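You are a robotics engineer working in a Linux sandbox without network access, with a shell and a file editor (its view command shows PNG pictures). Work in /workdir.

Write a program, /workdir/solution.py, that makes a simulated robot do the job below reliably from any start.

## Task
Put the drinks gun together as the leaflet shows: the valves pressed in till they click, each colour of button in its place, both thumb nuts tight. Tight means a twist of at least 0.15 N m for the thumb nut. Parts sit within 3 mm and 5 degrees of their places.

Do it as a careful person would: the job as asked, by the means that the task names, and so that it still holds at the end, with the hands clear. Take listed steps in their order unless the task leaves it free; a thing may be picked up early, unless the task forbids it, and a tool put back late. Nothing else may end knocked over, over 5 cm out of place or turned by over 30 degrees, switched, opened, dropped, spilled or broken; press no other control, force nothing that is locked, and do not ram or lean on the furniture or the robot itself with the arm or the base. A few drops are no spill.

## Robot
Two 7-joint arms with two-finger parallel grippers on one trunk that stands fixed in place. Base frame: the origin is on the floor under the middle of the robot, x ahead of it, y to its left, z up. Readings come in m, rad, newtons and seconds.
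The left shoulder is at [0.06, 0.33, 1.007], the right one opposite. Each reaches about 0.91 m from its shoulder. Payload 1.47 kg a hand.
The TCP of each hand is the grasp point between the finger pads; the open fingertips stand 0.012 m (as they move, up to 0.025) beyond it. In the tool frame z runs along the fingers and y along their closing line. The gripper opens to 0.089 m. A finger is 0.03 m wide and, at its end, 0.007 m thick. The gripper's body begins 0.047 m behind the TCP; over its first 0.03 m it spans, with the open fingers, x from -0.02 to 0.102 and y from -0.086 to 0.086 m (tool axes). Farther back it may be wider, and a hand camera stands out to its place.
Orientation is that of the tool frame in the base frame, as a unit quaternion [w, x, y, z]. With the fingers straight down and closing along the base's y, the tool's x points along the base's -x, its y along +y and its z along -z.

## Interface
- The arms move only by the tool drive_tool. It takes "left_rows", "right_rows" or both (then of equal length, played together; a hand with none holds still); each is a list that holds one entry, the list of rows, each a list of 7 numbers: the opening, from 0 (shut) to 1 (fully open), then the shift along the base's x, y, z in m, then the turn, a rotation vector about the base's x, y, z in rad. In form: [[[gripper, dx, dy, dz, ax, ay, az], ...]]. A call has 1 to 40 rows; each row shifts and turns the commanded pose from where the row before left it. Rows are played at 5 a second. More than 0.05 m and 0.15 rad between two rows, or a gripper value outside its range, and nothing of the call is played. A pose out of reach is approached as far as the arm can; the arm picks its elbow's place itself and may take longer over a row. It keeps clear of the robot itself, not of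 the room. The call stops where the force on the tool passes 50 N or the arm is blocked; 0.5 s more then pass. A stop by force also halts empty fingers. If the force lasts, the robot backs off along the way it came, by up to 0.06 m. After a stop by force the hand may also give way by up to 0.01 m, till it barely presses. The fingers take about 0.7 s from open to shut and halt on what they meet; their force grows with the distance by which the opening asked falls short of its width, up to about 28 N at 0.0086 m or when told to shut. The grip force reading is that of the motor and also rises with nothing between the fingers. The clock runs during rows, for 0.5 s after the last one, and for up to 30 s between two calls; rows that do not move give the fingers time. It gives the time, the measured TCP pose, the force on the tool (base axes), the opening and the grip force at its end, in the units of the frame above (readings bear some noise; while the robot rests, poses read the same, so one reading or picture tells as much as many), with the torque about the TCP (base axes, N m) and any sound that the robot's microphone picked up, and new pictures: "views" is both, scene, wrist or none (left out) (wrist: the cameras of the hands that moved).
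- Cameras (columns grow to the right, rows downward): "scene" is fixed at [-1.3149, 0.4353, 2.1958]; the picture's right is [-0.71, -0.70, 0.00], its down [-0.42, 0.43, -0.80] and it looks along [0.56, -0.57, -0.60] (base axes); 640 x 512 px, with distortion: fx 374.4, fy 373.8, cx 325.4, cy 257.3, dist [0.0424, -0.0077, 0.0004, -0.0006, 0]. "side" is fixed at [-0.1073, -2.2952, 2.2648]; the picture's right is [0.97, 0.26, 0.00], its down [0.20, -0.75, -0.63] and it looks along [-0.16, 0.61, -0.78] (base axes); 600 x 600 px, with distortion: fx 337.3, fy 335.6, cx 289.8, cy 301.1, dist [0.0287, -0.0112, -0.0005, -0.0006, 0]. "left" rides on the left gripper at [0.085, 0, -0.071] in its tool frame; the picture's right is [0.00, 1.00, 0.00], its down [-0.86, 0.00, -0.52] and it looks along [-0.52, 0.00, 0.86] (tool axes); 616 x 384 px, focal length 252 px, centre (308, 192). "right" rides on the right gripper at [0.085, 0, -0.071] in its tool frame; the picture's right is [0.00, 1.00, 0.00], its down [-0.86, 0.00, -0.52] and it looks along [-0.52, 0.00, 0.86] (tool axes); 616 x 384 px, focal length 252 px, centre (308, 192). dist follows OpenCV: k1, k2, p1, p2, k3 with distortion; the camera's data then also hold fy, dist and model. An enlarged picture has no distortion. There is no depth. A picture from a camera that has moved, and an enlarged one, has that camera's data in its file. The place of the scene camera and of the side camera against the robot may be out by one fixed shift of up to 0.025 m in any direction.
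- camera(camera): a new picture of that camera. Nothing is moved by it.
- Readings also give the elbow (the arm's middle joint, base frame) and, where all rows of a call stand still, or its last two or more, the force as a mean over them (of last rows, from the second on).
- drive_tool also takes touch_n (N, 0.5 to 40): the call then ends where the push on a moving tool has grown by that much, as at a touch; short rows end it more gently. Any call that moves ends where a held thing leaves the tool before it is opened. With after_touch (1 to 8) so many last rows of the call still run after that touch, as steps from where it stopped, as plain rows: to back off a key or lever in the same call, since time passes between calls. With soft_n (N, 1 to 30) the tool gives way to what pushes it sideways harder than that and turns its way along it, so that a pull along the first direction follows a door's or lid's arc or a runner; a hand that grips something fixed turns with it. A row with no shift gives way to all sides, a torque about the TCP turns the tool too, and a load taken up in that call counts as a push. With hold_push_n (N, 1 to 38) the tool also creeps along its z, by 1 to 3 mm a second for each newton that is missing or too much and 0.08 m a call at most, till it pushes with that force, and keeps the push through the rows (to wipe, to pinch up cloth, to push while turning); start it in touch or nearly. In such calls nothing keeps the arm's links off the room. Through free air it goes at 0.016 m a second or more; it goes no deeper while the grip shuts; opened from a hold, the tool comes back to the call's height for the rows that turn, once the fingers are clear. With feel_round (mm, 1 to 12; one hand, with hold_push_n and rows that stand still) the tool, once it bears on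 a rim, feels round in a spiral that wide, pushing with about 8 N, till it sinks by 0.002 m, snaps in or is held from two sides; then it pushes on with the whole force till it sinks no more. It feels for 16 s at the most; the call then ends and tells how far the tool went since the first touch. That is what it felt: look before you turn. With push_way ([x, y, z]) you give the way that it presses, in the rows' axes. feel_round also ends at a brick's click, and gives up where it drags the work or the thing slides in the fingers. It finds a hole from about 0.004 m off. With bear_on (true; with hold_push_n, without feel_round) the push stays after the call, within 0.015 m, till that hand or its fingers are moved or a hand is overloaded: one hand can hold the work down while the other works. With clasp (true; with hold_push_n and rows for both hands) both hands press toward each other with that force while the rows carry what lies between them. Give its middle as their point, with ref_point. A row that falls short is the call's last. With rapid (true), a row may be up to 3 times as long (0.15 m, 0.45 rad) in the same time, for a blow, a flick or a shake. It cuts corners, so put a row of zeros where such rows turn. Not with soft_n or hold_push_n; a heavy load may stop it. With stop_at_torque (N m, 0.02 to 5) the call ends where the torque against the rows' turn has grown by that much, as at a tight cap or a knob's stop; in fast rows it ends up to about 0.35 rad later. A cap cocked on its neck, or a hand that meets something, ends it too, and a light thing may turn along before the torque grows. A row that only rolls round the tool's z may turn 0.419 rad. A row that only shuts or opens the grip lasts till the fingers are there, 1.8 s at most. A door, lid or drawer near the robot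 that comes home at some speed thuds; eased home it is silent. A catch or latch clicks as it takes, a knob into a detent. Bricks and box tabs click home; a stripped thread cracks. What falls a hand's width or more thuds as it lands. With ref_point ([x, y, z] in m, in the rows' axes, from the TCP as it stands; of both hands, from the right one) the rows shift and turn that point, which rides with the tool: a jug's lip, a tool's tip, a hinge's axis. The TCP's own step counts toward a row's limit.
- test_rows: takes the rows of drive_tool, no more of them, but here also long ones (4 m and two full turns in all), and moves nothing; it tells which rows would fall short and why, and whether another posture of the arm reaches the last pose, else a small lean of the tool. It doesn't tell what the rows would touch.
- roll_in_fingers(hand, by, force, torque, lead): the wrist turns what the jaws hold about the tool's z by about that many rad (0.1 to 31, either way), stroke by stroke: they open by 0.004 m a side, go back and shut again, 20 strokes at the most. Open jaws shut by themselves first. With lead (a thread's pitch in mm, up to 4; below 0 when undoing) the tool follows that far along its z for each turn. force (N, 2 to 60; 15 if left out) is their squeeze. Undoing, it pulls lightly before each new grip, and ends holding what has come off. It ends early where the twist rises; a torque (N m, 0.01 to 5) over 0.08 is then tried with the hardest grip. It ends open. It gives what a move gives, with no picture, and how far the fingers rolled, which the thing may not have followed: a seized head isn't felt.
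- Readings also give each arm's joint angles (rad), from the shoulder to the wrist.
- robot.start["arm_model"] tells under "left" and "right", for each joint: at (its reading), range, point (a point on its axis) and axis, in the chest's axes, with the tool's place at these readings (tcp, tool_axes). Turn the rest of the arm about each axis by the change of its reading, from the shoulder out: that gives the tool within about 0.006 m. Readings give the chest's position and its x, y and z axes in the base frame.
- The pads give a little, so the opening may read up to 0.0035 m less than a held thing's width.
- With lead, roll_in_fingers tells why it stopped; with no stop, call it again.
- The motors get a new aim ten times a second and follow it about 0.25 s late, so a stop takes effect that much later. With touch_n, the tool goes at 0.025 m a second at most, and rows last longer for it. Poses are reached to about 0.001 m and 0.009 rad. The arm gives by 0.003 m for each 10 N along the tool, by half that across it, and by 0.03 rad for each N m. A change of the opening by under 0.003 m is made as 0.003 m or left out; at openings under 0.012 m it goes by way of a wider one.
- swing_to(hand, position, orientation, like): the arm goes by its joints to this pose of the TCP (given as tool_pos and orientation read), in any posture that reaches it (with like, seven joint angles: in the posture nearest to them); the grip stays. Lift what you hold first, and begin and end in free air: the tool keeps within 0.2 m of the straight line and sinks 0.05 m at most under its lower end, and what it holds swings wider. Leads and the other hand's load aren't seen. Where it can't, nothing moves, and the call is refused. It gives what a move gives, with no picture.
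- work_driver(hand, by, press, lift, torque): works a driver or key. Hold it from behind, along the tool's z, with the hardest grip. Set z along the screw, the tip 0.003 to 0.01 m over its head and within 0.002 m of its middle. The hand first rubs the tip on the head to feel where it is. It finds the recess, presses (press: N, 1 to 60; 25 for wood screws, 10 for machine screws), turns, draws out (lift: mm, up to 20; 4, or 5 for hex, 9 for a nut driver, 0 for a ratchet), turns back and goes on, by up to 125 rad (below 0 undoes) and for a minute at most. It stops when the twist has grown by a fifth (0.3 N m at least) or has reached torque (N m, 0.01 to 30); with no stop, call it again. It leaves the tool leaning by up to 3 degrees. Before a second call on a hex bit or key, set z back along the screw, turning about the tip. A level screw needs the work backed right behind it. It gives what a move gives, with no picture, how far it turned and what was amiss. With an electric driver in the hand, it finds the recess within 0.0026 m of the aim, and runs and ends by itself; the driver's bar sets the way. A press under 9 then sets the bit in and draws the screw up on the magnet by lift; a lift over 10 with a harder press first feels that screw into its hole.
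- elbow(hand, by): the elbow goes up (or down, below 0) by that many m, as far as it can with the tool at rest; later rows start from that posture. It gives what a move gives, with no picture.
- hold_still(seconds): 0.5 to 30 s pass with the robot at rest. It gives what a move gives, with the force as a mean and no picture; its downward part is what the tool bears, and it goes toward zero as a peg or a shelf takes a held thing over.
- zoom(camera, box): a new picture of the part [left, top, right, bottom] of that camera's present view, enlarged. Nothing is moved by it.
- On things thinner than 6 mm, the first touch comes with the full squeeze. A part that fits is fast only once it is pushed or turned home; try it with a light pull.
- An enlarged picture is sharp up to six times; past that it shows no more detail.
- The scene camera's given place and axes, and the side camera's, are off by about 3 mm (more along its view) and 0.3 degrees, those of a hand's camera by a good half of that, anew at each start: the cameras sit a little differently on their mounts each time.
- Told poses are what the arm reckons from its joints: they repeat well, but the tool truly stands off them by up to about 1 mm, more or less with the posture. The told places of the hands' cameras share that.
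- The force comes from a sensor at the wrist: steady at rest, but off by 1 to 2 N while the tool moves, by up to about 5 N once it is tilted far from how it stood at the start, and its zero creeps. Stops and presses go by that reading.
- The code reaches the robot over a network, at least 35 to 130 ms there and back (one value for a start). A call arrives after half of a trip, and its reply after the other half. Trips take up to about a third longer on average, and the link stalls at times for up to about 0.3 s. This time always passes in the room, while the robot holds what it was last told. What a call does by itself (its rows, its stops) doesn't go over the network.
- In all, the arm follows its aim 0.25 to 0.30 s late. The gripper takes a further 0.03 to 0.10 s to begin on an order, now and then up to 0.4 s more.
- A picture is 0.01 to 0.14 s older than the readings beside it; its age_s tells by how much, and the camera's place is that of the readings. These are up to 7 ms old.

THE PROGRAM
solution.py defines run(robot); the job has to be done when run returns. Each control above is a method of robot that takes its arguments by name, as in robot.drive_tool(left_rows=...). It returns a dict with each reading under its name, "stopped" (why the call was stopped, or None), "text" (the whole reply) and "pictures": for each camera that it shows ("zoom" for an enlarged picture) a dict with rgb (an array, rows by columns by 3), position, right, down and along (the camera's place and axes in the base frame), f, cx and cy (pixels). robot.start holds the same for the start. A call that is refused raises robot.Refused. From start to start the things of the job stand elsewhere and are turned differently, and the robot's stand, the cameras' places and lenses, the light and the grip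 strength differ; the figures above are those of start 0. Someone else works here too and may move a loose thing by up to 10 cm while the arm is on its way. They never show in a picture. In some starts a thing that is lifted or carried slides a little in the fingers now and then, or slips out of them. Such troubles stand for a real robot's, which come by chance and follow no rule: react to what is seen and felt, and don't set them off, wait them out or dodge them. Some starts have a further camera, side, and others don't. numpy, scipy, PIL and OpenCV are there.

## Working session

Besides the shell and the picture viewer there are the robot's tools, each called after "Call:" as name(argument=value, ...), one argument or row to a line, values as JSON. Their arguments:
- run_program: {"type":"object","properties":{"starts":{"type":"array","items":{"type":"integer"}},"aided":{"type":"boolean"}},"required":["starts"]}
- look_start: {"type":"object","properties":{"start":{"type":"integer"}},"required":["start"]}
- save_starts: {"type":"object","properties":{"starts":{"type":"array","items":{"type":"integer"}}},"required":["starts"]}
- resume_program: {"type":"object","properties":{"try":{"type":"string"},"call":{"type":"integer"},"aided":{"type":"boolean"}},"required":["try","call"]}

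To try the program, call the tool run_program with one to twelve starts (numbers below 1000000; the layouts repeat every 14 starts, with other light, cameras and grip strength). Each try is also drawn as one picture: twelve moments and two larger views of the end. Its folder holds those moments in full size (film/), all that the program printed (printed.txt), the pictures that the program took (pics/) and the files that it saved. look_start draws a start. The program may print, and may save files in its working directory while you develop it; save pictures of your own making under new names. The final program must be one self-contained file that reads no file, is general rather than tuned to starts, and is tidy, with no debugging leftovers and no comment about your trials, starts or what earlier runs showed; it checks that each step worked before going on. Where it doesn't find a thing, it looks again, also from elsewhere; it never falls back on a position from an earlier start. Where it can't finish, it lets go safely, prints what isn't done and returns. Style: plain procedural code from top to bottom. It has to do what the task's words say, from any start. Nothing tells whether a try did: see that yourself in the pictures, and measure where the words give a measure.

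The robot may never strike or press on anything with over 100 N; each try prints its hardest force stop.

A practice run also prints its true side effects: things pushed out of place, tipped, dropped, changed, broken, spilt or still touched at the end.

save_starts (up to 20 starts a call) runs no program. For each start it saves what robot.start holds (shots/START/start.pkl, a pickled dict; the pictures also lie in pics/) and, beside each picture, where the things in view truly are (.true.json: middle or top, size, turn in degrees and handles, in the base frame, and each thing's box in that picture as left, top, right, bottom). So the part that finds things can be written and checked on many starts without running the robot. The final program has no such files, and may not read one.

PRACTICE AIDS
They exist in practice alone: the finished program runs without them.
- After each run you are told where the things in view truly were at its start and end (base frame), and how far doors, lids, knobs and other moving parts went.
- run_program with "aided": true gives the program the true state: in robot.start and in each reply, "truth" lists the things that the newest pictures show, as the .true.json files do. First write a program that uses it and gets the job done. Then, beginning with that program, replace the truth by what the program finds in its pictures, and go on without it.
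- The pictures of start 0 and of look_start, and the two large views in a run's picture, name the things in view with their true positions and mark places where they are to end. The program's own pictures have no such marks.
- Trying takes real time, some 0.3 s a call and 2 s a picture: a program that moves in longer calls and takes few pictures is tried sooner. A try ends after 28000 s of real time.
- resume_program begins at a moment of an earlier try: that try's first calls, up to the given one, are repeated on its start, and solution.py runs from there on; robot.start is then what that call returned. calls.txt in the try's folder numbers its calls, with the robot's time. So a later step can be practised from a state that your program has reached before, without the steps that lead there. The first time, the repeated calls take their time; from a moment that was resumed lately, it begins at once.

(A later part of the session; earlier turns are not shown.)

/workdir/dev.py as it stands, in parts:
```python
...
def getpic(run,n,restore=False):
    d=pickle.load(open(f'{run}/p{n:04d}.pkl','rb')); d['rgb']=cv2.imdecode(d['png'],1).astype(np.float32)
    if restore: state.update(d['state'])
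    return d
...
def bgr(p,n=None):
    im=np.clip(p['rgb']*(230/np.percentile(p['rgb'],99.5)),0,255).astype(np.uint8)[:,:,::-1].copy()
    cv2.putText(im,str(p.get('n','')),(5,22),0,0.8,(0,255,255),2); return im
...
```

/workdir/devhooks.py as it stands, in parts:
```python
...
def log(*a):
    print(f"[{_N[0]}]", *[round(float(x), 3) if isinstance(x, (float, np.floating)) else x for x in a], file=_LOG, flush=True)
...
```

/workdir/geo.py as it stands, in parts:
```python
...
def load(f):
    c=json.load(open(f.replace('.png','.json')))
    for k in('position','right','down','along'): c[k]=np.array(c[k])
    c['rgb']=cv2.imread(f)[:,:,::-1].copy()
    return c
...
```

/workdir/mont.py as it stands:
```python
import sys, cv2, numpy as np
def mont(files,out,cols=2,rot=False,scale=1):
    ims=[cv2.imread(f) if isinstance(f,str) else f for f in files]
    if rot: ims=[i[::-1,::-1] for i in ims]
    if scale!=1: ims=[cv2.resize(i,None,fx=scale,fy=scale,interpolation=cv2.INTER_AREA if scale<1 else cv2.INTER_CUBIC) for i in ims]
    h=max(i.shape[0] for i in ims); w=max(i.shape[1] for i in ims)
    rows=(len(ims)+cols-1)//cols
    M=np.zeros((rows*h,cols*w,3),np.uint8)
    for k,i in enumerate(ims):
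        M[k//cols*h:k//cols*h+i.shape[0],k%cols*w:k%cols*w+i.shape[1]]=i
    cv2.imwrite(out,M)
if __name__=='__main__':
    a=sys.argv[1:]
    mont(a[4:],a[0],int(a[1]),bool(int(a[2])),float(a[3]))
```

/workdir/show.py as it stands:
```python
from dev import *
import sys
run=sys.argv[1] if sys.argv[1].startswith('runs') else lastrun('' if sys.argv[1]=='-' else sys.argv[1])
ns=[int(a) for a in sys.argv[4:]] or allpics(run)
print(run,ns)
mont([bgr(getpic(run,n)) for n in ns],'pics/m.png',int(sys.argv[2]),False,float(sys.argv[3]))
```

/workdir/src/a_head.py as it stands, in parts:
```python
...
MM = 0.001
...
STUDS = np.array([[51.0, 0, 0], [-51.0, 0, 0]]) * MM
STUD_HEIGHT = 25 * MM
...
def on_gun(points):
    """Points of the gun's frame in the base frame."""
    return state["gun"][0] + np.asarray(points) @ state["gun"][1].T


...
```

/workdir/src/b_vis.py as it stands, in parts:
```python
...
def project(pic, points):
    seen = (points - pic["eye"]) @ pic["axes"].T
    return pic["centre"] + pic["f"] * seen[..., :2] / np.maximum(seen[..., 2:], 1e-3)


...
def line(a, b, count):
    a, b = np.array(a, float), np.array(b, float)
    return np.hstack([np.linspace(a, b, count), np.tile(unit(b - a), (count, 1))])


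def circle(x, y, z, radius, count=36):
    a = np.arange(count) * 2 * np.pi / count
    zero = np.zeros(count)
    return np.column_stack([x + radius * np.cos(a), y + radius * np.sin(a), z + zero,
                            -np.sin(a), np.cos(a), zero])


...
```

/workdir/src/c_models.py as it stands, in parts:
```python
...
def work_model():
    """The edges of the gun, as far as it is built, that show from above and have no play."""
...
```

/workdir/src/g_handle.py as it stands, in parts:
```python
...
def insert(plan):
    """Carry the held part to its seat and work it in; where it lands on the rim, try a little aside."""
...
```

```bash
cd /workdir && for s in 14 15; do grep -E "\] (gun|seated) " runs/021_start$s/log.txt | cut -c1-150; done; ls runs/021_start15 | grep "^p0" | tr '\n' ' ' | cut -c1-1500
```

```text
[11] gun height 803.626
[28] gun [-0.15 -0.53  0.  ] -0.002 0.781 [754.87  14.06 803.63]
[58] gun [ 0.13 -0.58  0.  ] -0.0 0.771 [754.99  13.48 803.63]
[58] seated valve [-0.45 -0.04  0.  ] 0.0 0.691
[89] gun [-0.81  0.64  0.  ] -0.004 0.746 [754.18  14.11 803.63]
[89] seated valve [ 0.07 -0.07  0.  ] 0.0 0.717
[120] gun [ 0.5  -0.17  0.  ] 0.008 0.759 [754.68  13.94 803.63]
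[120] seated valve [-0.06  0.2   0.  ] 0.0 0.757
[150] gun [ 0.24 -0.19  0.  ] -0.003 0.732 [754.92  13.76 803.63]
[150] seated valve [ 0.02 -0.06  0.  ] 0.0 0.733
[182] gun [0.01 0.01 0.  ] 0.001 0.735 [754.92  13.77 803.63]
[182] seated valve [-0.72  0.06  0.  ] 0.0 0.77
[212] gun [-0.28  0.78  0.  ] -0.003 0.713 [754.64  14.55 803.63]
[212] seated valve [-0.54 -0.64  0.  ] 0.0 0.723
[219] gun [-0.4  -0.17  0.  ] 0.002 0.68 [754.24  14.38 803.63]
[237] gun [-0.45 -0.45  0.  ] 0.002 0.715 [753.79  13.93 803.63]
[237] seated retainer [ 0.56 -0.28  1.42] -0.04 0.645
[256] gun [0.47 0.18 0.  ] -0.001 0.7 [754.27  14.11 803.63]
[256] seated red button [-0.12  0.14  0.  ] 0.0 0.717
[275] gun [-0.4   0.12  0.  ] -0.001 0.705 [753.87  14.23 803.63]
[275] seated yellow button [0.65 0.57 0.  ] 0.0 0.668
[300] gun [0.48 0.02 0.  ] -0.003 0.725 [754.35  14.25 803.63]
[317] gun [ 0.25 -0.42  0.  ] 0.007 0.721 [754.6   13.83 803.63]
[317] seated green button [ 0.56 -0.21  0.  ] 0.0 0.743
[335] gun [ 0.05 -0.14  0.  ] -0.01 0.71 [754.65  13.69 803.63]
[335] seated orange button [ 1.03 -0.33  0.  ] 0.0 0.766
[355] gun [-0.15  0.25  0.  ] 0.014 0.695 [754.5   13.94 803.63]
[355] seated white button [-0.54 -0.19  0.  ] 0.0 0.675
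[376] gun [ 0.09 -0.29  0.  ] 0.001 0.678 [754.59  13.65 803.63]
[376] seated blue button [-0.36  0.1   0.  ] 0.0 0.749
[380] gun [ 0.18 -0.06  0.  ] 0.017 0.688 [754.76  13.58 803.63]
[561] gun [-0.29  0.88  0.  ] 0.003 0.735 [754.47  14.47 803.63]
[561] seated face plate [ 0.24 -0.38  0.75] -0.027 0.682
[617] gun [ 1.16 -0.33  0.  ] -0.03 0.73 [755.63  14.13 803.63]
[617] seated nut [-0.06 -0.19  0.  ] 0.0 0.702
[658] gun [-0.22 -0.16  0.  ] -0.013 0.736 [755.42  13.97 803.63]
[658] seated nut [-0.11  0.76  0.  ] 0.0 0.627
[11] gun height 803.426
[28] gun [-0.29 -0.29  0.  ] 0.001 0.741 [755.54  14.9  803.43]
[57] gun [-0.86  0.09  0.  ] 0.001 0.731 [754.68  14.98 803.43]
[57] seated valve [0.28 0.08 0.  ] 0.0 0.679
[86] gun [-0.03  0.32  0.  ] -0.001 0.715 [754.65  15.3  803.43]
[86] seated valve [-0.44  0.35  0.  ] 0.0 0.628
[119] gun [0.24 0.29 0.  ] 0.0 0.714 [754.89  15.59 803.43]
[119] seated valve [ 0.32 -0.02  0.  ] 0.0 0.733
[152] gun [-0.14 -0.62  0.  ] -0.004 0.709 [754.75  14.98 803.43]
[152] seated valve [-0.3  -0.32  0.  ] 0.0 0.688
[184] gun [0.11 0.41 0.  ] 0.006 0.696 [754.86  15.39 803.43]
[184] seated valve [-0.3   0.32  0.  ] 0.0 0.693
[215] gun [ 0.04 -0.08  0.  ] -0.002 0.694 [754.9   15.32 803.43]
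[215] seated valve [-0.3   0.22  0.  ] 0.0 0.684
[219] gun [-0.2   0.47  0.  ] 0.001 0.7 [754.7   15.79 803.43]
[239] gun [-0.03 -0.22  0.  ] -0.001 0.739 [754.67  15.56 803.43]
[239] seated retainer [ 0.34 -0.18  2.16] -0.059 0.634
[258] gun [-0.04  0.17  0.  ] 0.002 0.726 [754.63  15.74 803.43]
[258] seated red button [0.65 0.58 0.  ] 0.0 0.716
[278] gun [-0.13 -0.32  0.  ] -0.003 0.715 [754.5   15.41 803.43]
[278] seated yellow button [-0.64  0.5   0.  ] 0.0 0.655
[297] gun [0.41 0.6  0.  ] 0.009 0.666 [754.91  16.01 803.43]
[297] seated green button [0.08 0.7  0.  ] 0.0 0.669
[317] gun [-0.46 -0.03  0.  ] -0.012 0.677 [754.45  15.99 803.43]
[317] seated orange button [-0.3  0.1  0. ] 0.0 0.689
[344] gun [-0.01  0.15  0.  ] 0.01 0.658 [754.44  16.14 803.43]
[344] seated white button [-0.8  0.   0. ] 0.0 0.635
[363] gun [ 0.11 -0.25  0.  ] -0.006 0.66 [754.55  15.89 803.43]
[363] seated blue button [0.52 0.2  0.  ] 0.0 0.674
[367] gun [-0.02 -0.05  0.  ] 0.002 0.661 [754.53  15.84 803.43]
p0005.pkl p0006.pkl p0009.pkl p0015.pkl p0018.pkl p0021.pkl p0024.pkl p0028.pkl p0031.pkl p0038.pkl p0057.pkl p0061.pkl p0068.pkl p0086.pkl p0090.pkl p0097.pkl p0119.pkl p0123.pkl p0130.pkl p0152.pkl p0156.pkl p0163.pkl p0184.pkl p0188.pkl p0195.pkl p0215.pkl p0219.pkl p0222.pkl p0229.pkl p0239.pkl p0243.pkl p0250.pkl p0258.pkl p0262.pkl p0269.pkl p0278.pkl p0282.pkl p0289.pkl p0297.pkl p0301.pkl p0308.pkl p0317.pkl p0321.pkl p0328.pkl p0335.pkl p0344.pkl p0348.pkl p0355.pkl p0363.pkl p0367.pkl p0370.pkl p0377.pkl p0384.pkl p0392.pkl p0399.pkl p0407.pkl p0415.pkl p0432.pkl p0435.pkl p0438.pkl p0441.pkl p0446.pkl p0453.pkl p0461.pkl p0468.pkl p0475.pkl p0482.pkl p0490.pkl p0507.pkl p0510.pkl p0513.pkl p0516.pkl p0521.pkl p0528.pkl p0536.pkl p0543.pkl p0550.pkl p0557.pkl p0565.pkl p0581.pkl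 p0584.pkl p0587.pkl p0590.pkl p0595.pkl p0602.pkl p0609.pkl p0616.pkl p0624.pkl p0632.pkl p0640.pkl p0656.pkl p0659.pkl p0662.pkl p0665.pkl p0670.pkl p0677.pkl p0685.pkl p0692.pkl p0699.pkl p0706.pkl p0714.pkl p0731.pkl p0734.pkl p0737.pkl p0740.pkl 
```

```bash
cd /workdir && cat > /tmp/v1.py <<'E'
import sys; sys.path.insert(0,'/workdir')
from dev import *
ims=[]
for run,n in (('runs/021_start14',380),('runs/021_start15',367),('runs/021_start14',219),('runs/021_start14',390)):
    p=getpic(run,n,True)
    m=np.vstack([work_model()]+[circle(x,y,STUD_HEIGHT,3*MM,14) for x,y,_ in STUDS])
    ims.append(bgr(p))
mont(ims,'pics/m.png',2,False,1.3)
E
python3 /tmp/v1.py
```

```text
(no output)
```

View /workdir/pics/m.png

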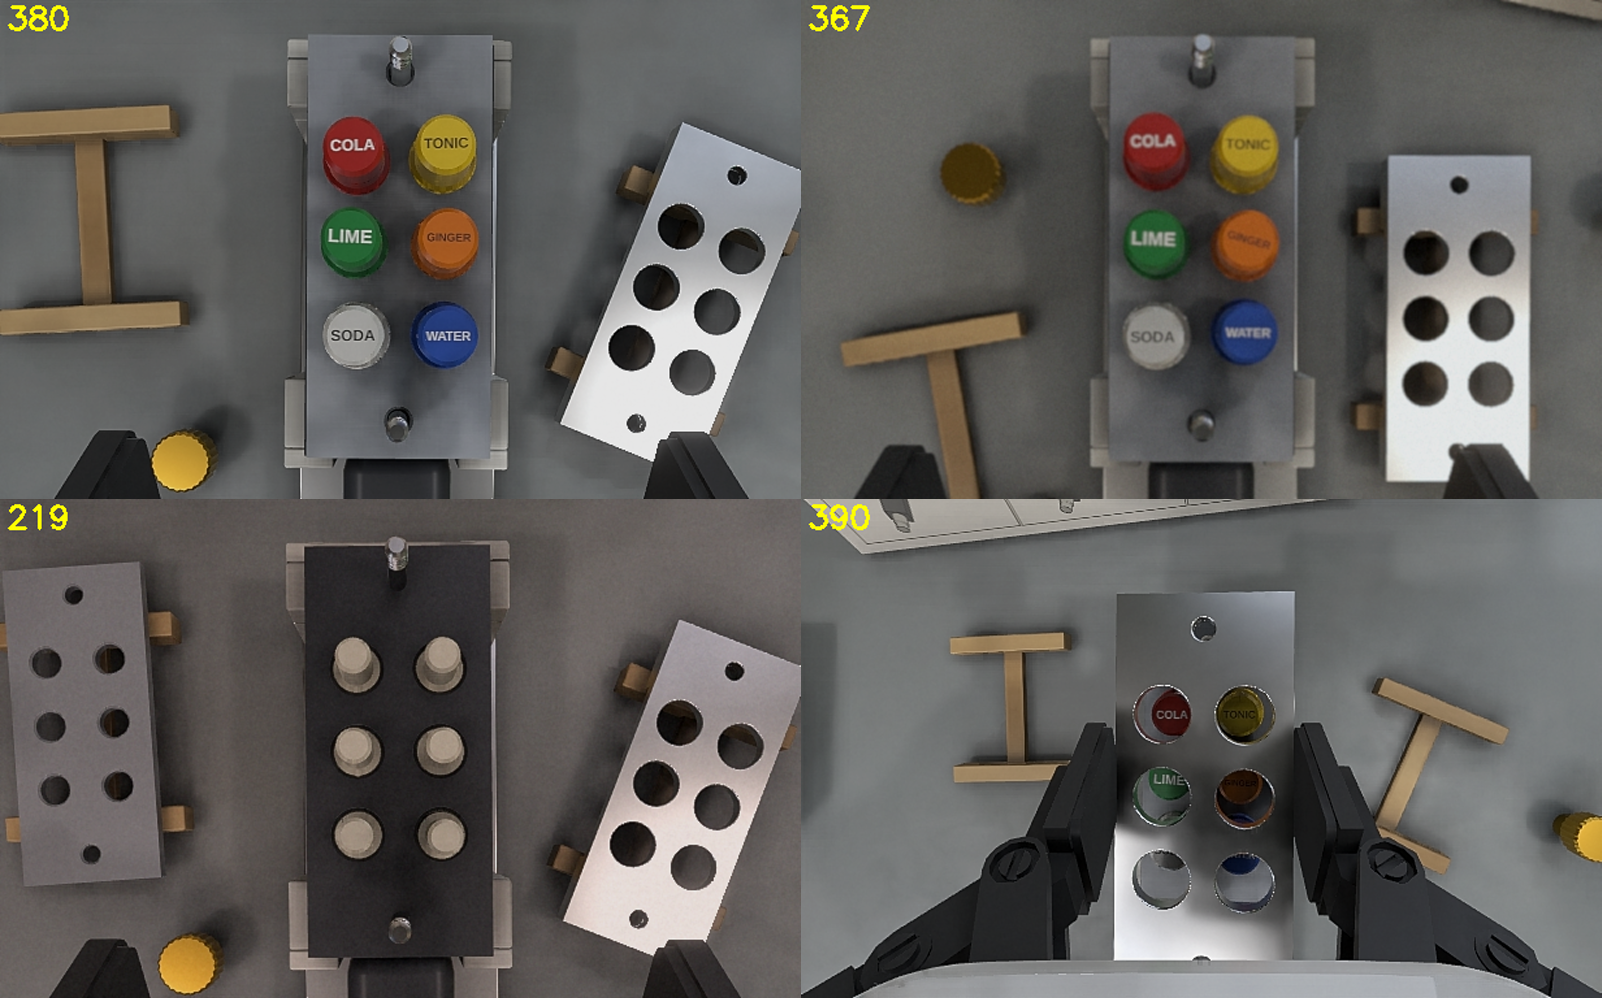

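```bash
cd /workdir && (./L runs/021_start14 | awk -F'[][]' '$2>=276 && $2<=297'; echo; ./L runs/021_start16 | awk -F'[][]' '$2>=239 && $2<=262'; echo;  ./L runs/021_start17 | awk -F'[][]' '$2>=256 && $2<=280'; echo; ./L runs/021_start27 | awk -F'[][]' '$2>=238 && $2<=259'; echo; ./L runs/021_start19 | awk -F'[][]' '$2>=326 && $2<=331') | grep -v "test \['every" | grep -v "w 88.8" | cut -c1-330
```

```text
[276] PLAN green button left cost 0.738 (0.65, 0, 0) yaws -0.101 -0.262
[278] drive l 11 t 349.0 [ 622. -136.5 807.5] F [0.98, -0.07, -1.03] M [0.02, 0.01, -0.04] w 28.8 0.1 
[279] measure green button [5.38 8.37 0. ] [ 632.24 -128.83 730.13] 0.073
[279] TROUBLE green button it is no longer where it was seen
[280] drive l 1 t 350.3 [ 621.8 -136.7 807.6] F [0.75, 0.18, -0.67] M [0.01, 0.01, -0.05] w 33.9 0.0 
[281] drive l 5 t 351.9 [ 620.8 -137.2 852.6] F [0.8, 0.1, -0.8] M [0.0, -0.02, -0.07] w 33.9 0.0 
[293] loose face p[743. -96. 742.]0.80 orange[ 672. -189. 730.]0.71 blue b[ 564. -119. 730.]0.71 white [629. -49. 730.]0.70 green [ 722. -139. 730.]0.68 blue b[556. 150. 730.]0.63 white [743. -43. 730.]0.55 blue b[568. 190. 730.]0.55 blue b[596. 138. 730.]0.53 blue b[584. 98. 730.]0.53 nut[ 716. -184. 730.]0.73 nut[680. 97. 730.
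[294] TRUTH red bu[0.779, 0.027, 0.82]t0y-88.0 yellow[0.78, 0.002, 0.819]t0y-88.0 green [0.722, -0.137, 0.738]t0y-82.0 orange[0.672, -0.189, 0.738]t0y-81.0 white [0.63, -0.049, 0.738]t0y-108.0 blue b[0.565, -0.118, 0.738]t0y-62.0 retain[0.754, 0.015, 0.806]t0y-90.0 face p[0.744, -0.095, 0.747]t0y-112.0 valve [0.729, 0.027, 0.803
[297] PLAN green button right cost 11.971 (0.75, 0, 0) yaws 0.938 0.785

[239] PLAN red button left cost 0.012 (0.65, 0, 0) yaws -0.694 -0.526
[241] drive l 8 t 304.1 [ 645.5 -144.5 806.9] F [0.36, -0.43, 0.22] M [0.0, 0.08, -0.02] w 28.9 0.1 
[242] measure red button [ 0.32 -1.34 0. ] [ 649.67 -147.23 730.03] 0.64
[243] drive l 1 t 305.3 [ 645.8 -145.8 779.5] F [0.2, 0.1, -0.5] M [-0.06, 0.01, -0.05] w 28.9 0.1 
[244] drive l 5 {'touch_n': 5} t 307.0 [ 646. -145.6 767.3] F [0.3, -0.1, 0.2] M [-0.02, 0.04, -0.02] w 28.9 0.1 
[245] drive l 1 t 308.1 [ 646.1 -145.6 767.6] F [0.17, -0.16, 0.3] M [0.0, 0.01, 0.01] w 15.6 28.0 
[246] drive l 7 t 309.8 [ 646.5 -145.7 802.5] F [0.2, -0.2, 0.0] M [-0.03, 0.0, 0.0] w 0.0 22.4 stopped in row 7 (left hand): the held thing left the tool; the commanded pose is now the measured one
[246] TROUBLE red button the part slipped out of the fingers
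[247] drive l 1 t 310.9 [ 646.1 -145.7 802.8] F [0.54, -0.2, 0.2] M [-0.01, 0.06, -0.03] w 4.1 0.0 
[248] drive l 5 t 312.5 [ 645.3 -145.6 848.1] F [0.7, -0.5, 0.2] M [0.03, 0.08, -0.02] w 4.1 0.1 
[250] drive l 8 t 314.9 [ 652.9 -108.9 925.8] F [0.46, 0.11, -0.17] M [-0.04, 0.06, -0.02] w 88.7 0.0 
[253] drive l 7 t 318.7 [ 473.2 -107.2 924.7] F [-0.08, -0.05, 0.01] M [-0.05, 0.09, -0.02] w 88.7 0.0 
[256] drive l 9 t 322.0 [473.5 142.2 925.4] F [-0.01, 0.05, 0.03] M [-0.02, 0.04, 0.0] w 88.7 0.0 
[259] drive l 7 t 325.0 [653.8 141.7 925.2] F [0.66, -0.23, -0.05] M [-0.04, 0.01, -0.02] w 88.7 0.0 
[260] loose face p[ 792. -114. 742.]0.88 orange[555. -77. 730.]0.80 blue b[ 698. -108. 730.]0.79 yellow[ 566. -194. 730.]0.76 red bu[ 647. -141. 730.]0.76 white [ 638. -107. 730.]0.70 green [607. -46. 730.]0.70 blue b[567. 130. 730.]0.66 blue b[528. 205. 730.]0.60 white [812. 77. 730.]0.58 white [776. -41. 730.]0.57 white [809. 
[261] TRUTH red bu[0.646, -0.143, 0.738]t0y-95.0 yellow[0.566, -0.196, 0.738]t0y-73.0 green [0.607, -0.047, 0.738]t0y-119.0 orange[0.555, -0.078, 0.738]t0y-68.0 white [0.638, -0.108, 0.738]t0y-73.0 blue b[0.697, -0.11, 0.738]t0y-84.0 retain[0.754, 0.015, 0.806]t0y-90.0 face p[0.792, -0.116, 0.747]t0y-91.0 valve [0.78, 0.028, 0.8
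[262] PLAN red button left cost 0.012 (0.65, 0, 0) yaws -0.648 -0.526

[256] PLAN yellow button left cost 0.414 (0.65, 0, 0) yaws -1.254 -1.049
[258] drive l 17 t 318.8 [ 506.8 -145.8 806.2] F [0.44, -0.8, -1.87] M [-0.12, 0.0, -0.04] w 28.8 0.1 
[259] measure yellow button [1.01 1.15 0. ] [ 510.01 -148.25 729.93] 0.663
[260] drive l 1 t 320.0 [ 507.3 -144.6 779.3] F [0.5, -0.7, -2.1] M [-0.11, 0.01, -0.03] w 28.8 0.0 
[261] drive l 5 {'touch_n': 5} t 321.6 [ 508.1 -144.4 766. ] F [0.5, -0.8, -1.9] M [-0.07, 0.01, -0.03] w 28.8 0.1 
[262] drive l 1 t 322.8 [ 508.2 -144.5 766.3] F [0.55, -0.74, -1.81] M [-0.1, 0.01, -0.05] w 16.1 27.9 
[263] drive l 7 t 324.8 [ 507.5 -144.2 806. ] F [0.5, -0.6, -2.1] M [-0.12, 0.0, -0.03] w 16.1 27.5 
[265] drive l 13 t 327.1 [679.1 -48.3 853.1] F [0.7, -0.5, -1.9] M [-0.1, 0.02, -0.06] w 0.0 22.4 stopped in row 8 (left hand): the held thing left the tool; the commanded pose is now the measured one
[265] TROUBLE yellow button the part slipped out of the fingers
[266] drive l 1 t 328.1 [678.8 -48.5 852.9] F [0.68, -0.65, -1.85] M [-0.09, 0.01, -0.04] w 4.0 0.0 
[267] drive l 5 t 329.7 [678.7 -48.2 898.3] F [0.6, -0.7, -2.2] M [-0.11, -0.02, -0.03] w 4.0 0.1 
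[269] drive l 12 t 332.8 [ 651.1 -109.4 924.9] F [1.09, 0.33, -0.85] M [-0.05, 0.08, -0.03] w 88.7 0.1 
[272] drive l 7 t 336.4 [ 470.8 -108.6 924.7] F [0.43, 0.37, -0.93] M [-0.04, 0.07, -0.02] w 88.7 0.0 
[275] drive l 9 t 339.7 [472.4 140.9 925.1] F [0.88, 0.5, -0.8] M [-0.03, 0.04, -0.02] w 88.7 0.1 
[278] drive l 7 t 342.4 [652.5 141.1 925. ] F [1.62, 0.14, -0.92] M [-0.03, 0.07, -0.01] w 88.7 0.2 
[279] loose face p[772. -93. 742.]0.84 orange[ 550. -119. 730.]0.80 blue b[671. 156. 730.]0.78 blue b[ 600. -136. 730.]0.75 green [ 653. -144. 730.]0.73 white [673. -41. 730.]0.70 white [744. -44. 730.]0.62 blue b[629. 154. 730.]0.61 white [811. -44. 730.]0.59 white [778. -46. 730.]0.58 nut[ 700. -177. 730.]0.80 nut[770. 234. 73
[280] TRUTH red bu[0.779, 0.027, 0.82]t0y-89.0 yellow[0.58, -0.006, 0.739]t95y-4.0 green [0.653, -0.144, 0.738]t0y-87.0 orange[0.55, -0.12, 0.738]t0y-106.0 white [0.673, -0.041, 0.738]t0y-73.0 blue b[0.601, -0.137, 0.738]t0y-106.0 retain[0.754, 0.015, 0.806]t0y-90.0 face p[0.772, -0.093, 0.747]t0y-98.0 valve [0.754, 0.002, 0.803

[238] PLAN red button left cost 0.685 (0.65, 0, 0) yaws -0.697 0.004
[240] drive l 15 t 298.7 [416.9 324.2 807.3] F [0.22, 0.57, -0.48] M [-0.1, 0.0, -0.07] w 28.8 0.0 
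[241] measure red button [-0.72 0.94 0. ] [418.96 322.15 730.63] 0.689
[242] drive l 1 t 299.8 [415.9 324.9 779.9] F [0.0, -0.1, -0.3] M [-0.02, -0.01, -0.02] w 28.8 0.0 
[243] drive l 5 {'touch_n': 5} t 301.4 [415.8 325.1 767. ] F [0.2, 1.0, 0.3] M [-0.1, 0.04, -0.1] w 28.8 0.1 
[244] drive l 1 t 302.7 [415.9 325.2 767. ] F [0.18, 0.98, 0.23] M [-0.12, 0.03, -0.09] w 0.0 22.7 
[244] TROUBLE red button the fingers did not shut on it
[245] drive l 1 t 303.7 [415.9 325.2 767. ] F [0.14, 0.98, 0.22] M [-0.09, 0.01, -0.07] w 4.0 0.1 
[246] drive l 5 t 305.4 [415.7 325.3 811.4] F [0.7, 0.6, -0.5] M [-0.11, 0.04, -0.09] w 4.0 0.0 
[248] drive l 15 t 309.2 [541.5 383.8 926.2] F [-0.01, 0.73, -0.34] M [-0.06, 0.01, -0.03] w 88.3 0.1 
[251] drive l 7 t 312.9 [414.2 256.3 925.9] F [-0.35, 0.2, -0.3] M [-0.03, 0.04, 0.01] w 88.3 0.0 
[254] drive l 9 t 316.4 [ 236.5 432. 1006. ] F [-0.49, 1.02, -0.24] M [-0.01, -0.03, -0.02] w 88.3 0.1 
[257] drive l 7 t 319.5 [362.9 560.1 925.5] F [0.6, 0.97, -0.25] M [-0.07, -0.01, -0.03] w 88.3 0.0 
[258] loose face p[618. 454. 743.]0.86 red bu[378. 385. 731.]0.76 orange[540. 264. 731.]0.74 yellow[556. 366. 731.]0.74 blue b[482. 323. 731.]0.73 green [349. 376. 731.]0.70 white [518. 425. 731.]0.68 blue b[298. 514. 731.]0.67 blue b[266. 541. 731.]0.59 white [557. 494. 731.]0.57 white [581. 518. 731.]0.57 white [473. 578. 731.
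[259] TRUTH red bu[0.377, 0.387, 0.738]t0y-86.0 yellow[0.556, 0.368, 0.738]t0y-37.0 green [0.349, 0.376, 0.738]t0y-61.0 orange[0.541, 0.264, 0.738]t0y-75.0 white [0.518, 0.426, 0.738]t0y-28.0 blue b[0.482, 0.324, 0.738]t0y-56.0 retain[0.523, 0.544, 0.807]t0y-45.0 face p[0.618, 0.455, 0.747]t0y-45.0 valve [0.532, 0.571, 0.804]t0y
[259] TROUBLE red button no hand has the room and the reach to take it and put it in

[326] PLAN blue button right cost 14.489 (0.75, 0, 0) yaws 1.772 0.798
[328] drive r 23 t 391.7 [700.7 -44.4 807.1] F [0.22, 0.26, -0.37] M [-0.06, 0.02, 0.06] w 29.3 0.0 
[329] measure blue button [ 0.5 -0.93 0. ] [698.78 -40.31 730.13] 0.6
[330] drive r 1 t 392.7 [708.4 -47.1 797.4] F [7.5, -2.2, 18.1] M [0.4, -0.11, -0.13] w 31.6 5.0 
[330] TROUBLE blue button the right hand did not get where it was sent (out of reach)
[331] drive r 1 t 394.6 [708.4 -48.2 797.8] F [-0.03, 0.17, 0.24] M [-0.07, 0.06, 0.07] w 36.4 0.1 
```

```bash
cd /workdir && python3 show.py runs/021_start17 2 1.3 270 273 276 279
```

```text
runs/021_start17 [270, 273, 276, 279]
```

View /workdir/pics/m.png

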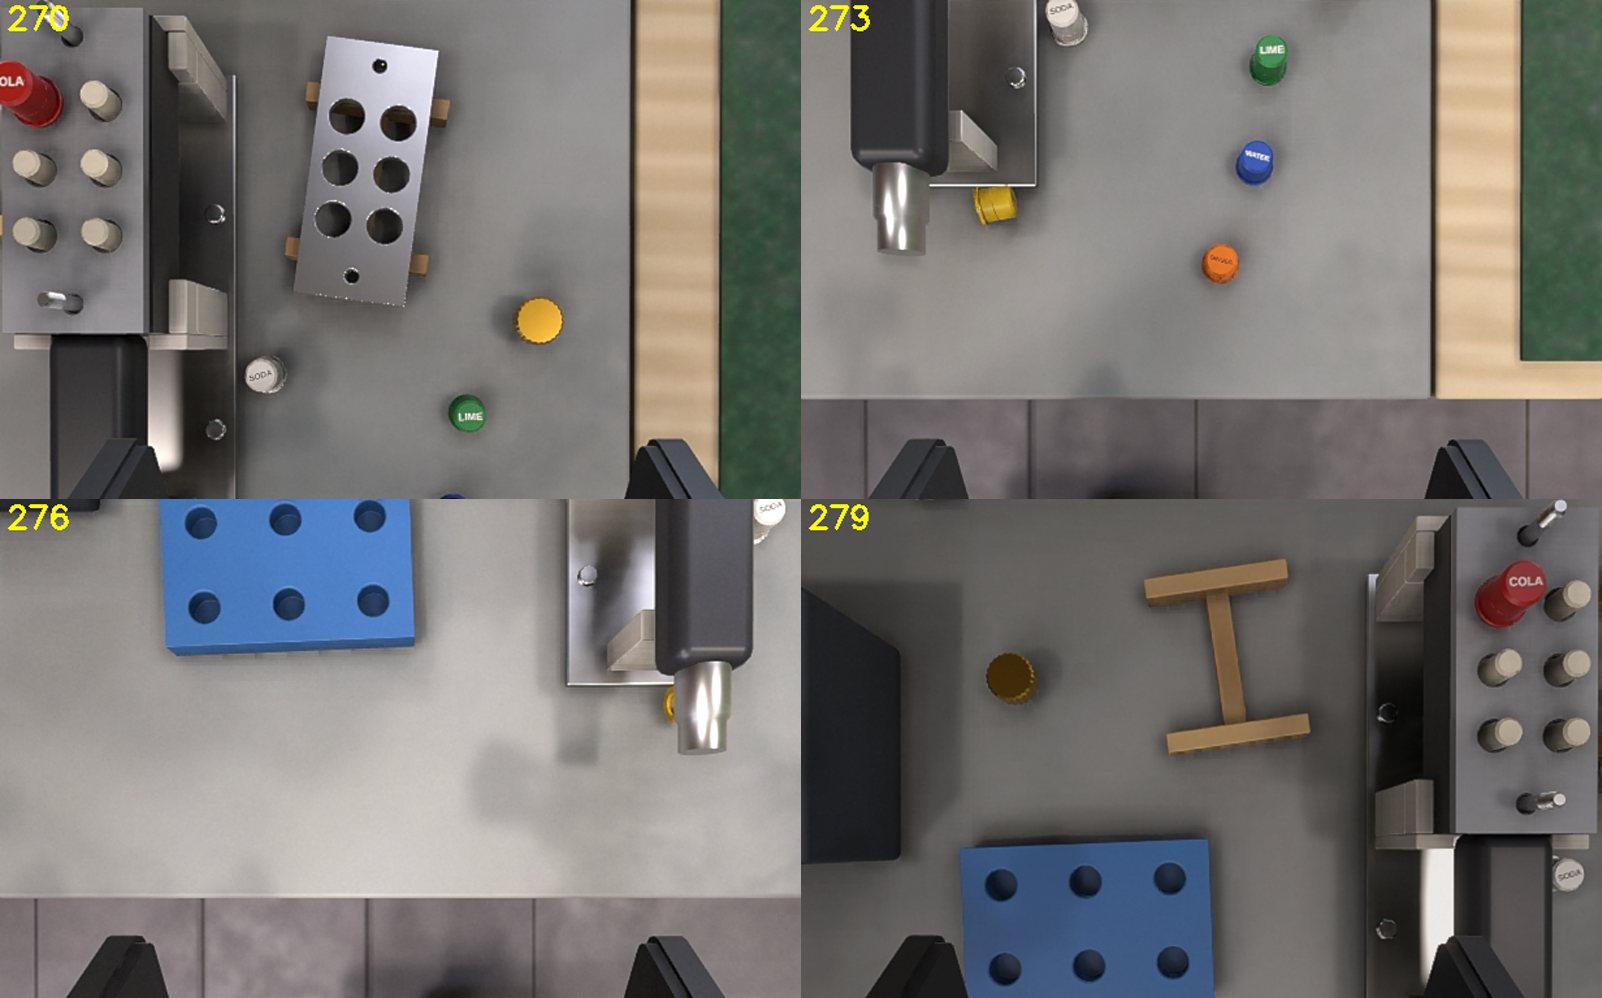

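```bash
cd /workdir && python3 - <<'E'
import re
for s in (14,15,16,17,27,19):
    print('==',s); cur=None; out=''
    for l in open(f'runs/021_start{s}/log.txt'):
        m=re.match(r'\[\d+\] (PLAN|left|held|pressed|seated|top) (.*)',l)
        if not m: continue
        k,r=m.groups()
        nums=lambda t:[float(x) for x in re.findall(r'-?\d+\.?\d*',t)]
        if k=='PLAN':
            if out and 'face' not in out: print(out[:230])
            out=r.split(' cost')[0][:8].ljust(8)
        elif k=='held':
            v=nums(r); out+=f' H({v[0]:.1f},{v[1]:.1f},{v[2]:.1f}|{v[4]:.0f}|{v[-1]:.2f})'
        elif k=='left':
            v=nums(r[r.index('['):]); out+=f' {r.split()[0][:2]}:{v[2]:.1f}'
        elif k=='top':
            v=nums(r[r.index('['):]); out+=f' t{r.split()[0][:2]}:{v[2]:.1f}'
        elif k=='pressed': out+=' P'+r[0]+r.split()[1][:4]
    print(out[:230])
E
grep -h "stopped" runs/021_start1[57]/log.txt | grep -v touch | cut -c1-260
```

```text
== 14
valve ri H(-0.4,-0.2,-0.0|0|0.75) Tr:10.9 8:9.6 13:5.6 tTr:5.3 t14:4.4 t21:3.3 t27:-0.4 PT-0.1
valve ri H(-0.1,-0.2,-0.0|0|0.76) Tr:14.2 8:10.5 13:5.7 tTr:5.8 t14:4.7 t21:3.2 t27:-0.9 PT-0.5
valve ri H(-0.1,0.1,-0.0|0|0.76) Tr:11.5 8:10.1 13:5.1 tTr:5.0 t14:4.6 t21:3.5 t27:-0.9 PT-0.6
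valve ri H(0.5,0.0,0.0|0|0.74) Tr:10.4 8:9.3 13:5.5 tTr:5.4 t14:4.4 t21:-0.8 PT-0.6
valve ri H(0.3,0.4,0.0|0|0.74) Tr:11.3 8:10.3 13:5.6 tTr:5.6 t14:5.2 t21:4.4 t27:3.6 t33:-1.0 PT-0.6
valve ri H(-0.1,1.2,0.0|-12|0.71) Tr:14.2 8:10.5 13:5.9 tTr:5.5 t14:4.4 t21:-0.8 PT-0.5
retainer H(0.7,0.5,-0.8|7|0.67) Fa:4.8
red butt H(-0.7,-0.2,-0.0|0|0.68) Tr:0.4
yellow b H(-0.1,0.5,-0.0|0|0.59) Tr:0.3
green bu
green bu H(-0.4,0.9,0.0|0|0.69) Tr:0.1
orange b H(0.7,0.2,-0.0|0|0.70) Tr:0.5
white bu H(-0.4,0.5,-0.0|0|0.60) Tr:6.1 7:0.3
blue but H(-0.1,1.1,-0.0|0|0.67) Tr:5.1 7:0.6
nut righ H(-0.0,1.1,-0.0|0|0.64) Tr:6.3 tTr:1.6 tTr:0.3
nut righ H(0.2,-1.2,-0.0|0|0.62) Tr:4.9 tTr:0.2
== 15
valve le H(-0.3,0.3,-0.0|0|0.62) Tr:11.1 8:10.3 13:5.3 tTr:5.5 t14:5.1 t21:4.4 t27:3.4 t33:-0.1 PT-0.2
valve le H(0.0,-1.3,0.0|1|0.65) Tr:10.0 8:6.7 tTr:6.4 t14:4.5 t21:-0.6 PT-0.5
valve le H(0.2,-0.8,0.0|0|0.56) Tr:11.2 8:10.3 13:9.3 17:5.1 tTr:5.3 t14:5.0 t21:4.5 t27:3.5 t33:-1.2 PT-0.8
valve le H(0.0,-1.4,0.0|0|0.63) Tr:13.9 8:10.7 13:9.2 17:5.1 tTr:5.2 t14:4.8 t21:4.3 t27:3.8 t33:-1.0 PT-0.5
valve le H(-0.4,-0.7,0.0|-4|0.60) Tr:10.8 8:10.4 13:5.4 tTr:5.6 t14:5.2 t21:4.3 t27:3.4 t33:-1.0 PT-0.6
valve le H(-0.1,-1.4,0.0|-4|0.62) Tr:11.0 8:10.1 13:5.2 tTr:5.4 t14:5.1 t21:4.1 t27:-0.9 PT-0.6
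retainer H(-0.7,-0.4,-0.7|-21|0.72) Tr:11.4 2:10.3 4:7.9
red butt H(-0.2,-0.7,0.0|0|0.61) Tr:0.8
yellow b H(0.3,-1.0,0.0|0|0.54) Tr:6.4 7:0.4
green bu H(0.4,-0.9,0.0|0|0.63) Tr:0.1
orange b H(0.5,-0.9,0.0|0|0.64) Tr:6.5 7:-0.1
white bu H(-0.2,-1.2,0.0|0|0.43) Tr:8.1 7:8.1 H(-0.0,-0.7,0.0|0|0.49) Tr:5.8 7:0.5
blue but H(-0.2,-0.9,0.0|0|0.62) Tr:-0.2
face pla H(-0.6,0.9,-1.0|-29|0.66) Tr:9.3 3:9.1 5:8.7 H(-0.0,-0.3,0.5|4|0.70) Tr:18.1 3:16.1 5:11.4 H(0.0,-0.4,0.3|-14|0.71) Tr:19.9 3:17.6 5:13.0 H(-0.1,0.1,-0.4|15|0.70) Tr:15.8 3:14.2 5:9.8 H(0.2,-0.0,0.2|13|0.69) Tr:16.4 3:13.
== 16
valve le H(0.0,0.6,-0.0|0|0.70) Tr:10.5 8:7.4 tTr:6.8 t14:4.5 t21:-0.2 PT-0.0
valve le H(-0.3,1.5,-0.0|5|0.58) Tr:11.1 8:10.1 13:5.0 tTr:5.3 t14:5.1 t21:3.9 t27:-0.3 PT-0.0
valve le H(-0.0,1.1,-0.0|-7|0.70) Tr:13.4 8:10.5 13:9.2 17:4.8 tTr:4.8 t14:4.5 t21:4.0 t27:3.3 t33:-1.3 PT-0.9
valve le H(-0.0,1.5,-0.0|0|0.48) Tr:11.3 8:10.4 13:9.4 17:5.1 tTr:5.1 t14:4.8 t21:3.9 t27:3.1 t33:-1.2 PT-0.7
valve le H(0.1,0.6,-0.0|0|0.44) Tr:11.2 8:10.2 13:9.2 17:4.9 tTr:5.2 t14:4.9 t21:4.1 t27:3.1 t33:-1.1 PT-0.8
valve le H(-0.2,1.5,-0.0|0|0.61) Tr:14.2 8:10.4 13:5.5 tTr:5.1 t14:4.2 t21:-0.6 PT-0.5
retainer H(-0.3,-0.4,-0.6|14|0.69) Fa:5.1
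red butt
red butt H(0.0,-0.2,-0.0|0|0.67) Tr:0.6
yellow b H(-0.4,0.7,0.0|0|0.62) Tr:0.6
green bu H(-0.6,-0.4,-0.0|0|0.62) Tr:0.3
orange b H(0.3,-0.2,-0.0|0|0.69) Tr:0.1
white bu H(-0.0,-0.6,-0.0|18|0.61) Tr:0.2
== 17
valve ri H(0.1,0.4,-0.0|0|0.71) Tr:11.2 8:9.8 13:5.4 tTr:5.1 t14:4.5 t21:3.4 t27:-0.4 PT-0.1
valve ri H(0.2,0.1,-0.0|0|0.73) Tr:11.5 8:10.4 13:5.2 tTr:5.2 t14:4.8 t21:4.0 t27:3.3 t33:-1.1 PT-0.7
valve ri H(-0.2,-0.4,0.0|0|0.62) Tr:11.2 8:10.4 13:5.5 tTr:5.3 t14:4.8 t21:3.7 t27:-0.9 PT-0.4
valve ri H(0.1,-0.7,0.0|0|0.72) Tr:11.3 8:10.3 13:5.4 tTr:5.4 t14:5.1 t21:4.2 t27:3.4 t33:-0.6 PT-0.6
valve ri H(-0.4,0.5,-0.0|0|0.75) Tr:10.6 8:9.0 13:5.1 tTr:5.4 t14:4.2 t21:-0.4 PT-0.2
valve ri H(-0.1,1.1,0.0|0|0.65) Tr:11.2 8:10.3 13:5.1 tTr:5.4 t14:4.9 t21:4.0 t27:-0.8 PT-0.4
retainer H(0.3,-0.6,-0.8|1|0.71) Tr:12.5 2:11.0 4:7.7
red butt H(-0.2,-0.7,0.0|0|0.70) Tr:0.4
yellow b
== 27
valve le H(0.1,0.7,-0.0|-0|0.68) Tr:10.9 8:10.1 13:6.2 tTr:5.8 t14:4.9 t21:3.6 t27:-0.5 PT-0.3
valve le H(-0.2,0.9,-0.0|0|0.61) Tr:11.0 8:10.6 13:6.3 tTr:5.9 t14:4.9 t21:4.2 t27:2.9 t33:-0.7 PT-0.3
valve le H(0.1,1.1,-0.0|0|0.55) Tr:11.5 8:10.4 13:6.2 tTr:6.2 t14:5.0 t21:3.9 t27:-0.5 PT-0.3
valve le H(0.3,0.9,-0.0|5|0.64) Tr:10.9 8:10.4 13:6.1 tTr:5.8 t14:5.0 t21:3.1 t27:-0.6 PT-0.3
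valve le H(0.0,0.9,-0.0|2|0.69) Tr:10.8 8:10.2 13:6.5 tTr:6.1 t14:4.4 t21:3.5 t27:-0.8 PT-0.6
valve le H(-0.3,0.3,0.0|0|0.65) Tr:11.4 8:10.5 13:9.3 17:5.8 tTr:5.8 t14:4.9 t21:3.9 t27:3.2 t33:-1.3 PT-0.9
retainer H(0.5,0.8,-1.4|9|0.70) Tr:6.8 2:6.8 4:6.8
red butt
== 19
valve ri H(0.1,-0.7,-0.0|-12|0.71) Tr:10.9 8:9.9 13:5.2 tTr:5.2 t14:4.6 t21:3.4 t27:-0.4 PT-0.1
valve ri H(-0.6,-1.5,-0.0|-16|0.67) Tr:11.4 8:10.2 13:9.4 17:5.0 tTr:5.1 t14:4.8 t21:4.0 t27:3.3 t33:3.9 t38:-0.3 PT-0.3
valve ri H(0.6,-0.7,-0.0|-11|0.68) Tr:12.6 8:11.6 13:6.4 tTr:5.4 t14:4.7 t21:4.2 t27:3.2 t33:-1.0 PT-0.5
valve ri H(-0.1,-0.9,0.0|-6|0.71) Tr:11.3 8:10.7 13:9.5 17:5.3 tTr:5.1 t14:4.8 t21:4.3 t27:3.3 t33:-1.2 PT-0.5
valve ri H(-0.2,-0.7,-0.0|0|0.66) Tr:10.9 8:10.1 13:5.3 tTr:5.8 t14:5.4 t21:4.5 t27:3.6 t33:-1.0 PT-0.6
valve ri H(0.1,0.0,-0.0|0|0.68) Tr:13.6 8:10.2 13:5.5 tTr:5.6 t14:4.4 t21:0.5 PT0.57
retainer H(0.4,0.2,-1.1|14|0.67) Fa:5.4 2:3.3
red butt H(0.1,0.1,-0.0|0|0.70) Tr:0.5
yellow b H(-0.5,0.1,0.0|0|0.64) Tr:0.2
green bu H(-0.0,-1.2,0.0|0|0.69) Tr:0.3
orange b H(0.2,-1.5,0.0|0|0.65) Tr:0.1
white bu H(0.9,-1.0,0.0|0|0.44) Tr:5.9 7:0.6
blue but
[52]   drive l 4  t 68.2 [777.8  28.8 847.2] F [-0.4, -0.2, 2.3] M [0.08, 0.07, 0.04] w 0.0 23.0 j [-2.47 -0.9   2.8   1.38  0.38  0.27 -0.05] heard: snap | stopped in row 3 (left hand): the force on the tool passed its limit at 50 N (the readings are from aft
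[144]   drive r 4  t 181.3 [751.   -1.3 846.7] F [-1.1, -0.2, 1.2] M [0.07, -0.03, 0.0] w 0.0 22.5 j [-2.35 -0.92  2.6   1.34  1.21  0.58 -1.15] heard: snap | stopped in row 3 (right hand): the force on the tool passed its limit at 50 N (the readings are from 
[265]   drive l 13  t 327.1 [679.1 -48.3 853.1] F [0.7, -0.5, -1.9] M [-0.1, 0.02, -0.06] w 0.0 22.4 j [-0.33  1.18  1.14  1.51 -1.01  0.56 -0.19] stopped in row 8 (left hand): the held thing left the tool; the commanded pose is now the measured one
```

```bash
cd /workdir && cat > /tmp/v2.py <<'E'
import sys; sys.path.insert(0,'/workdir')
from dev import *
def side(p,y,xr=(-0.23,0.1),zr=(-0.085,0.03),cell=0.25*MM):
    xs,zs=np.meshgrid(np.arange(*xr,cell),np.arange(zr[1],zr[0],-cell))
    P=on_gun(np.dstack([xs,np.full(xs.shape,y),zs]))
    im=cv2.remap(p['rgb'],project(p,P).astype(np.float32),None,cv2.INTER_CUBIC)
    im=np.clip(im*(255/np.percentile(p['rgb'],97)),0,255).astype(np.uint8)[:,:,::-1].copy()
    for z in np.arange(-80,30,10):
        v=int((zr[1]-z*MM)/cell); cv2.line(im,(0,v),(25,v),(0,255,0),1); cv2.putText(im,str(z),(28,v+4),0,0.4,(0,255,0))
    for x in np.arange(-220,100,20):
        u=int((x*MM-xr[0])/cell); cv2.line(im,(u,0),(u,15),(0,255,0),1); cv2.putText(im,str(x),(u-12,28),0,0.4,(0,255,0))
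    return im
ims=[]
for n,y in ((270,-0.028),(273,-0.018)):
    p=getpic('runs/021_start17',n,True); ims.append(side(p,y))
cv2.imwrite('pics/m.png',np.vstack(ims))
E
python3 /tmp/v2.py; python3 - <<'E'
import json,glob
for f in glob.glob('/workdir/shots/0/pics/*side*.true.json'):
    for t in json.load(open(f))['things']: print({k:v for k,v in t.items() if k!='box'})
import pickle
d=pickle.load(open('/workdir/shots/0/start.pkl','rb'))
print(d['arm_model']['left']['range'], d['arm_model']['left']['at'])
E
```

```text
{'name': 'red button', 'centre': [0.535, -0.042, 0.738], 'size': [0.019, 0.018, 0.017], 'yaw': -108.0, 'tilt': 0, 'foot_top_z': [0.73, 0.747]}
{'name': 'yellow button', 'centre': [0.514, -0.13, 0.738], 'size': [0.019, 0.018, 0.017], 'yaw': -64.0, 'tilt': 0, 'foot_top_z': [0.73, 0.747]}
{'name': 'green button', 'centre': [0.626, -0.137, 0.738], 'size': [0.019, 0.018, 0.017], 'yaw': -82.0, 'tilt': 0, 'foot_top_z': [0.73, 0.747]}
{'name': 'orange button', 'centre': [0.672, -0.19, 0.738], 'size': [0.019, 0.018, 0.017], 'yaw': -81.0, 'tilt': 0, 'foot_top_z': [0.73, 0.747]}
{'name': 'white button', 'centre': [0.63, -0.049, 0.738], 'size': [0.019, 0.018, 0.017], 'yaw': -108.0, 'tilt': 0, 'foot_top_z': [0.73, 0.747]}
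{'name': 'blue button', 'centre': [0.564, -0.119, 0.738], 'size': [0.019, 0.018, 0.017], 'yaw': -62.0, 'tilt': 0, 'foot_top_z': [0.73, 0.747]}
{'name': 'retainer plate', 'centre': [0.774, 0.139, 0.744], 'size': [0.054, 0.124, 0.005], 'yaw': -87.0, 'tilt': 0, 'foot_top_z': [0.742, 0.747]}
{'name': 'face plate', 'centre': [0.744, -0.095, 0.747], 'size': [0.054, 0.124, 0.01], 'yaw': -112.0, 'tilt': 0, 'foot_top_z': [0.742, 0.752]}
{'name': 'valve cartridge', 'centre': [0.568, 0.19, 0.749], 'size': [0.014, 0.014, 0.031], 'yaw': -107.0, 'tilt': 0, 'foot_top_z': [0.734, 0.765]}
{'name': 'valve cartridge', 'centre': [0.556, 0.15, 0.749], 'size': [0.014, 0.014, 0.031], 'yaw': -107.0, 'tilt': 0, 'foot_top_z': [0.734, 0.765]}
{'name': 'valve cartridge', 'centre': [0.544, 0.11, 0.749], 'size': [0.014, 0.014, 0.031], 'yaw': -107.0, 'tilt': 0, 'foot_top_z': [0.734, 0.765]}
{'name': 'valve cartridge', 'centre': [0.609, 0.178, 0.749], 'size': [0.014, 0.014, 0.031], 'yaw': -107.0, 'tilt': 0, 'foot_top_z': [0.734, 0.765]}
{'name': 'valve cartridge', 'centre': [0.597, 0.138, 0.749], 'size': [0.014, 0.014, 0.031], 'yaw': -107.0, 'tilt': 0, 'foot_top_z': [0.734, 0.765]}
{'name': 'valve cartridge', 'centre': [0.584, 0.098, 0.749], 'size': [0.014, 0.014, 0.031], 'yaw': -107.0, 'tilt': 0, 'foot_top_z': [0.734, 0.765]}
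{'name': 'thumb nut', 'centre': [0.68, 0.097, 0.741], 'size': [0.023, 0.023, 0.022], 'yaw': -66.0, 'tilt': 0, 'foot_top_z': [0.73, 0.752]}
{'name': 'thumb nut', 'centre': [0.716, -0.183, 0.741], 'size': [0.023, 0.023, 0.022], 'yaw': -116.0, 'tilt': 0, 'foot_top_z': [0.73, 0.752]}
[[-3.05433, 3.05433], [-2.02458, 2.05949], [-3.05433, 3.05433], [-0.05236, 3.15905], [-3.05433, 3.05433], [-1.65806, 3.10669], [-3.05433, 3.05433]] [1.20934, -0.54873, -0.50056, 2.0848, -0.25203, 1.54881, -2.36265]
```

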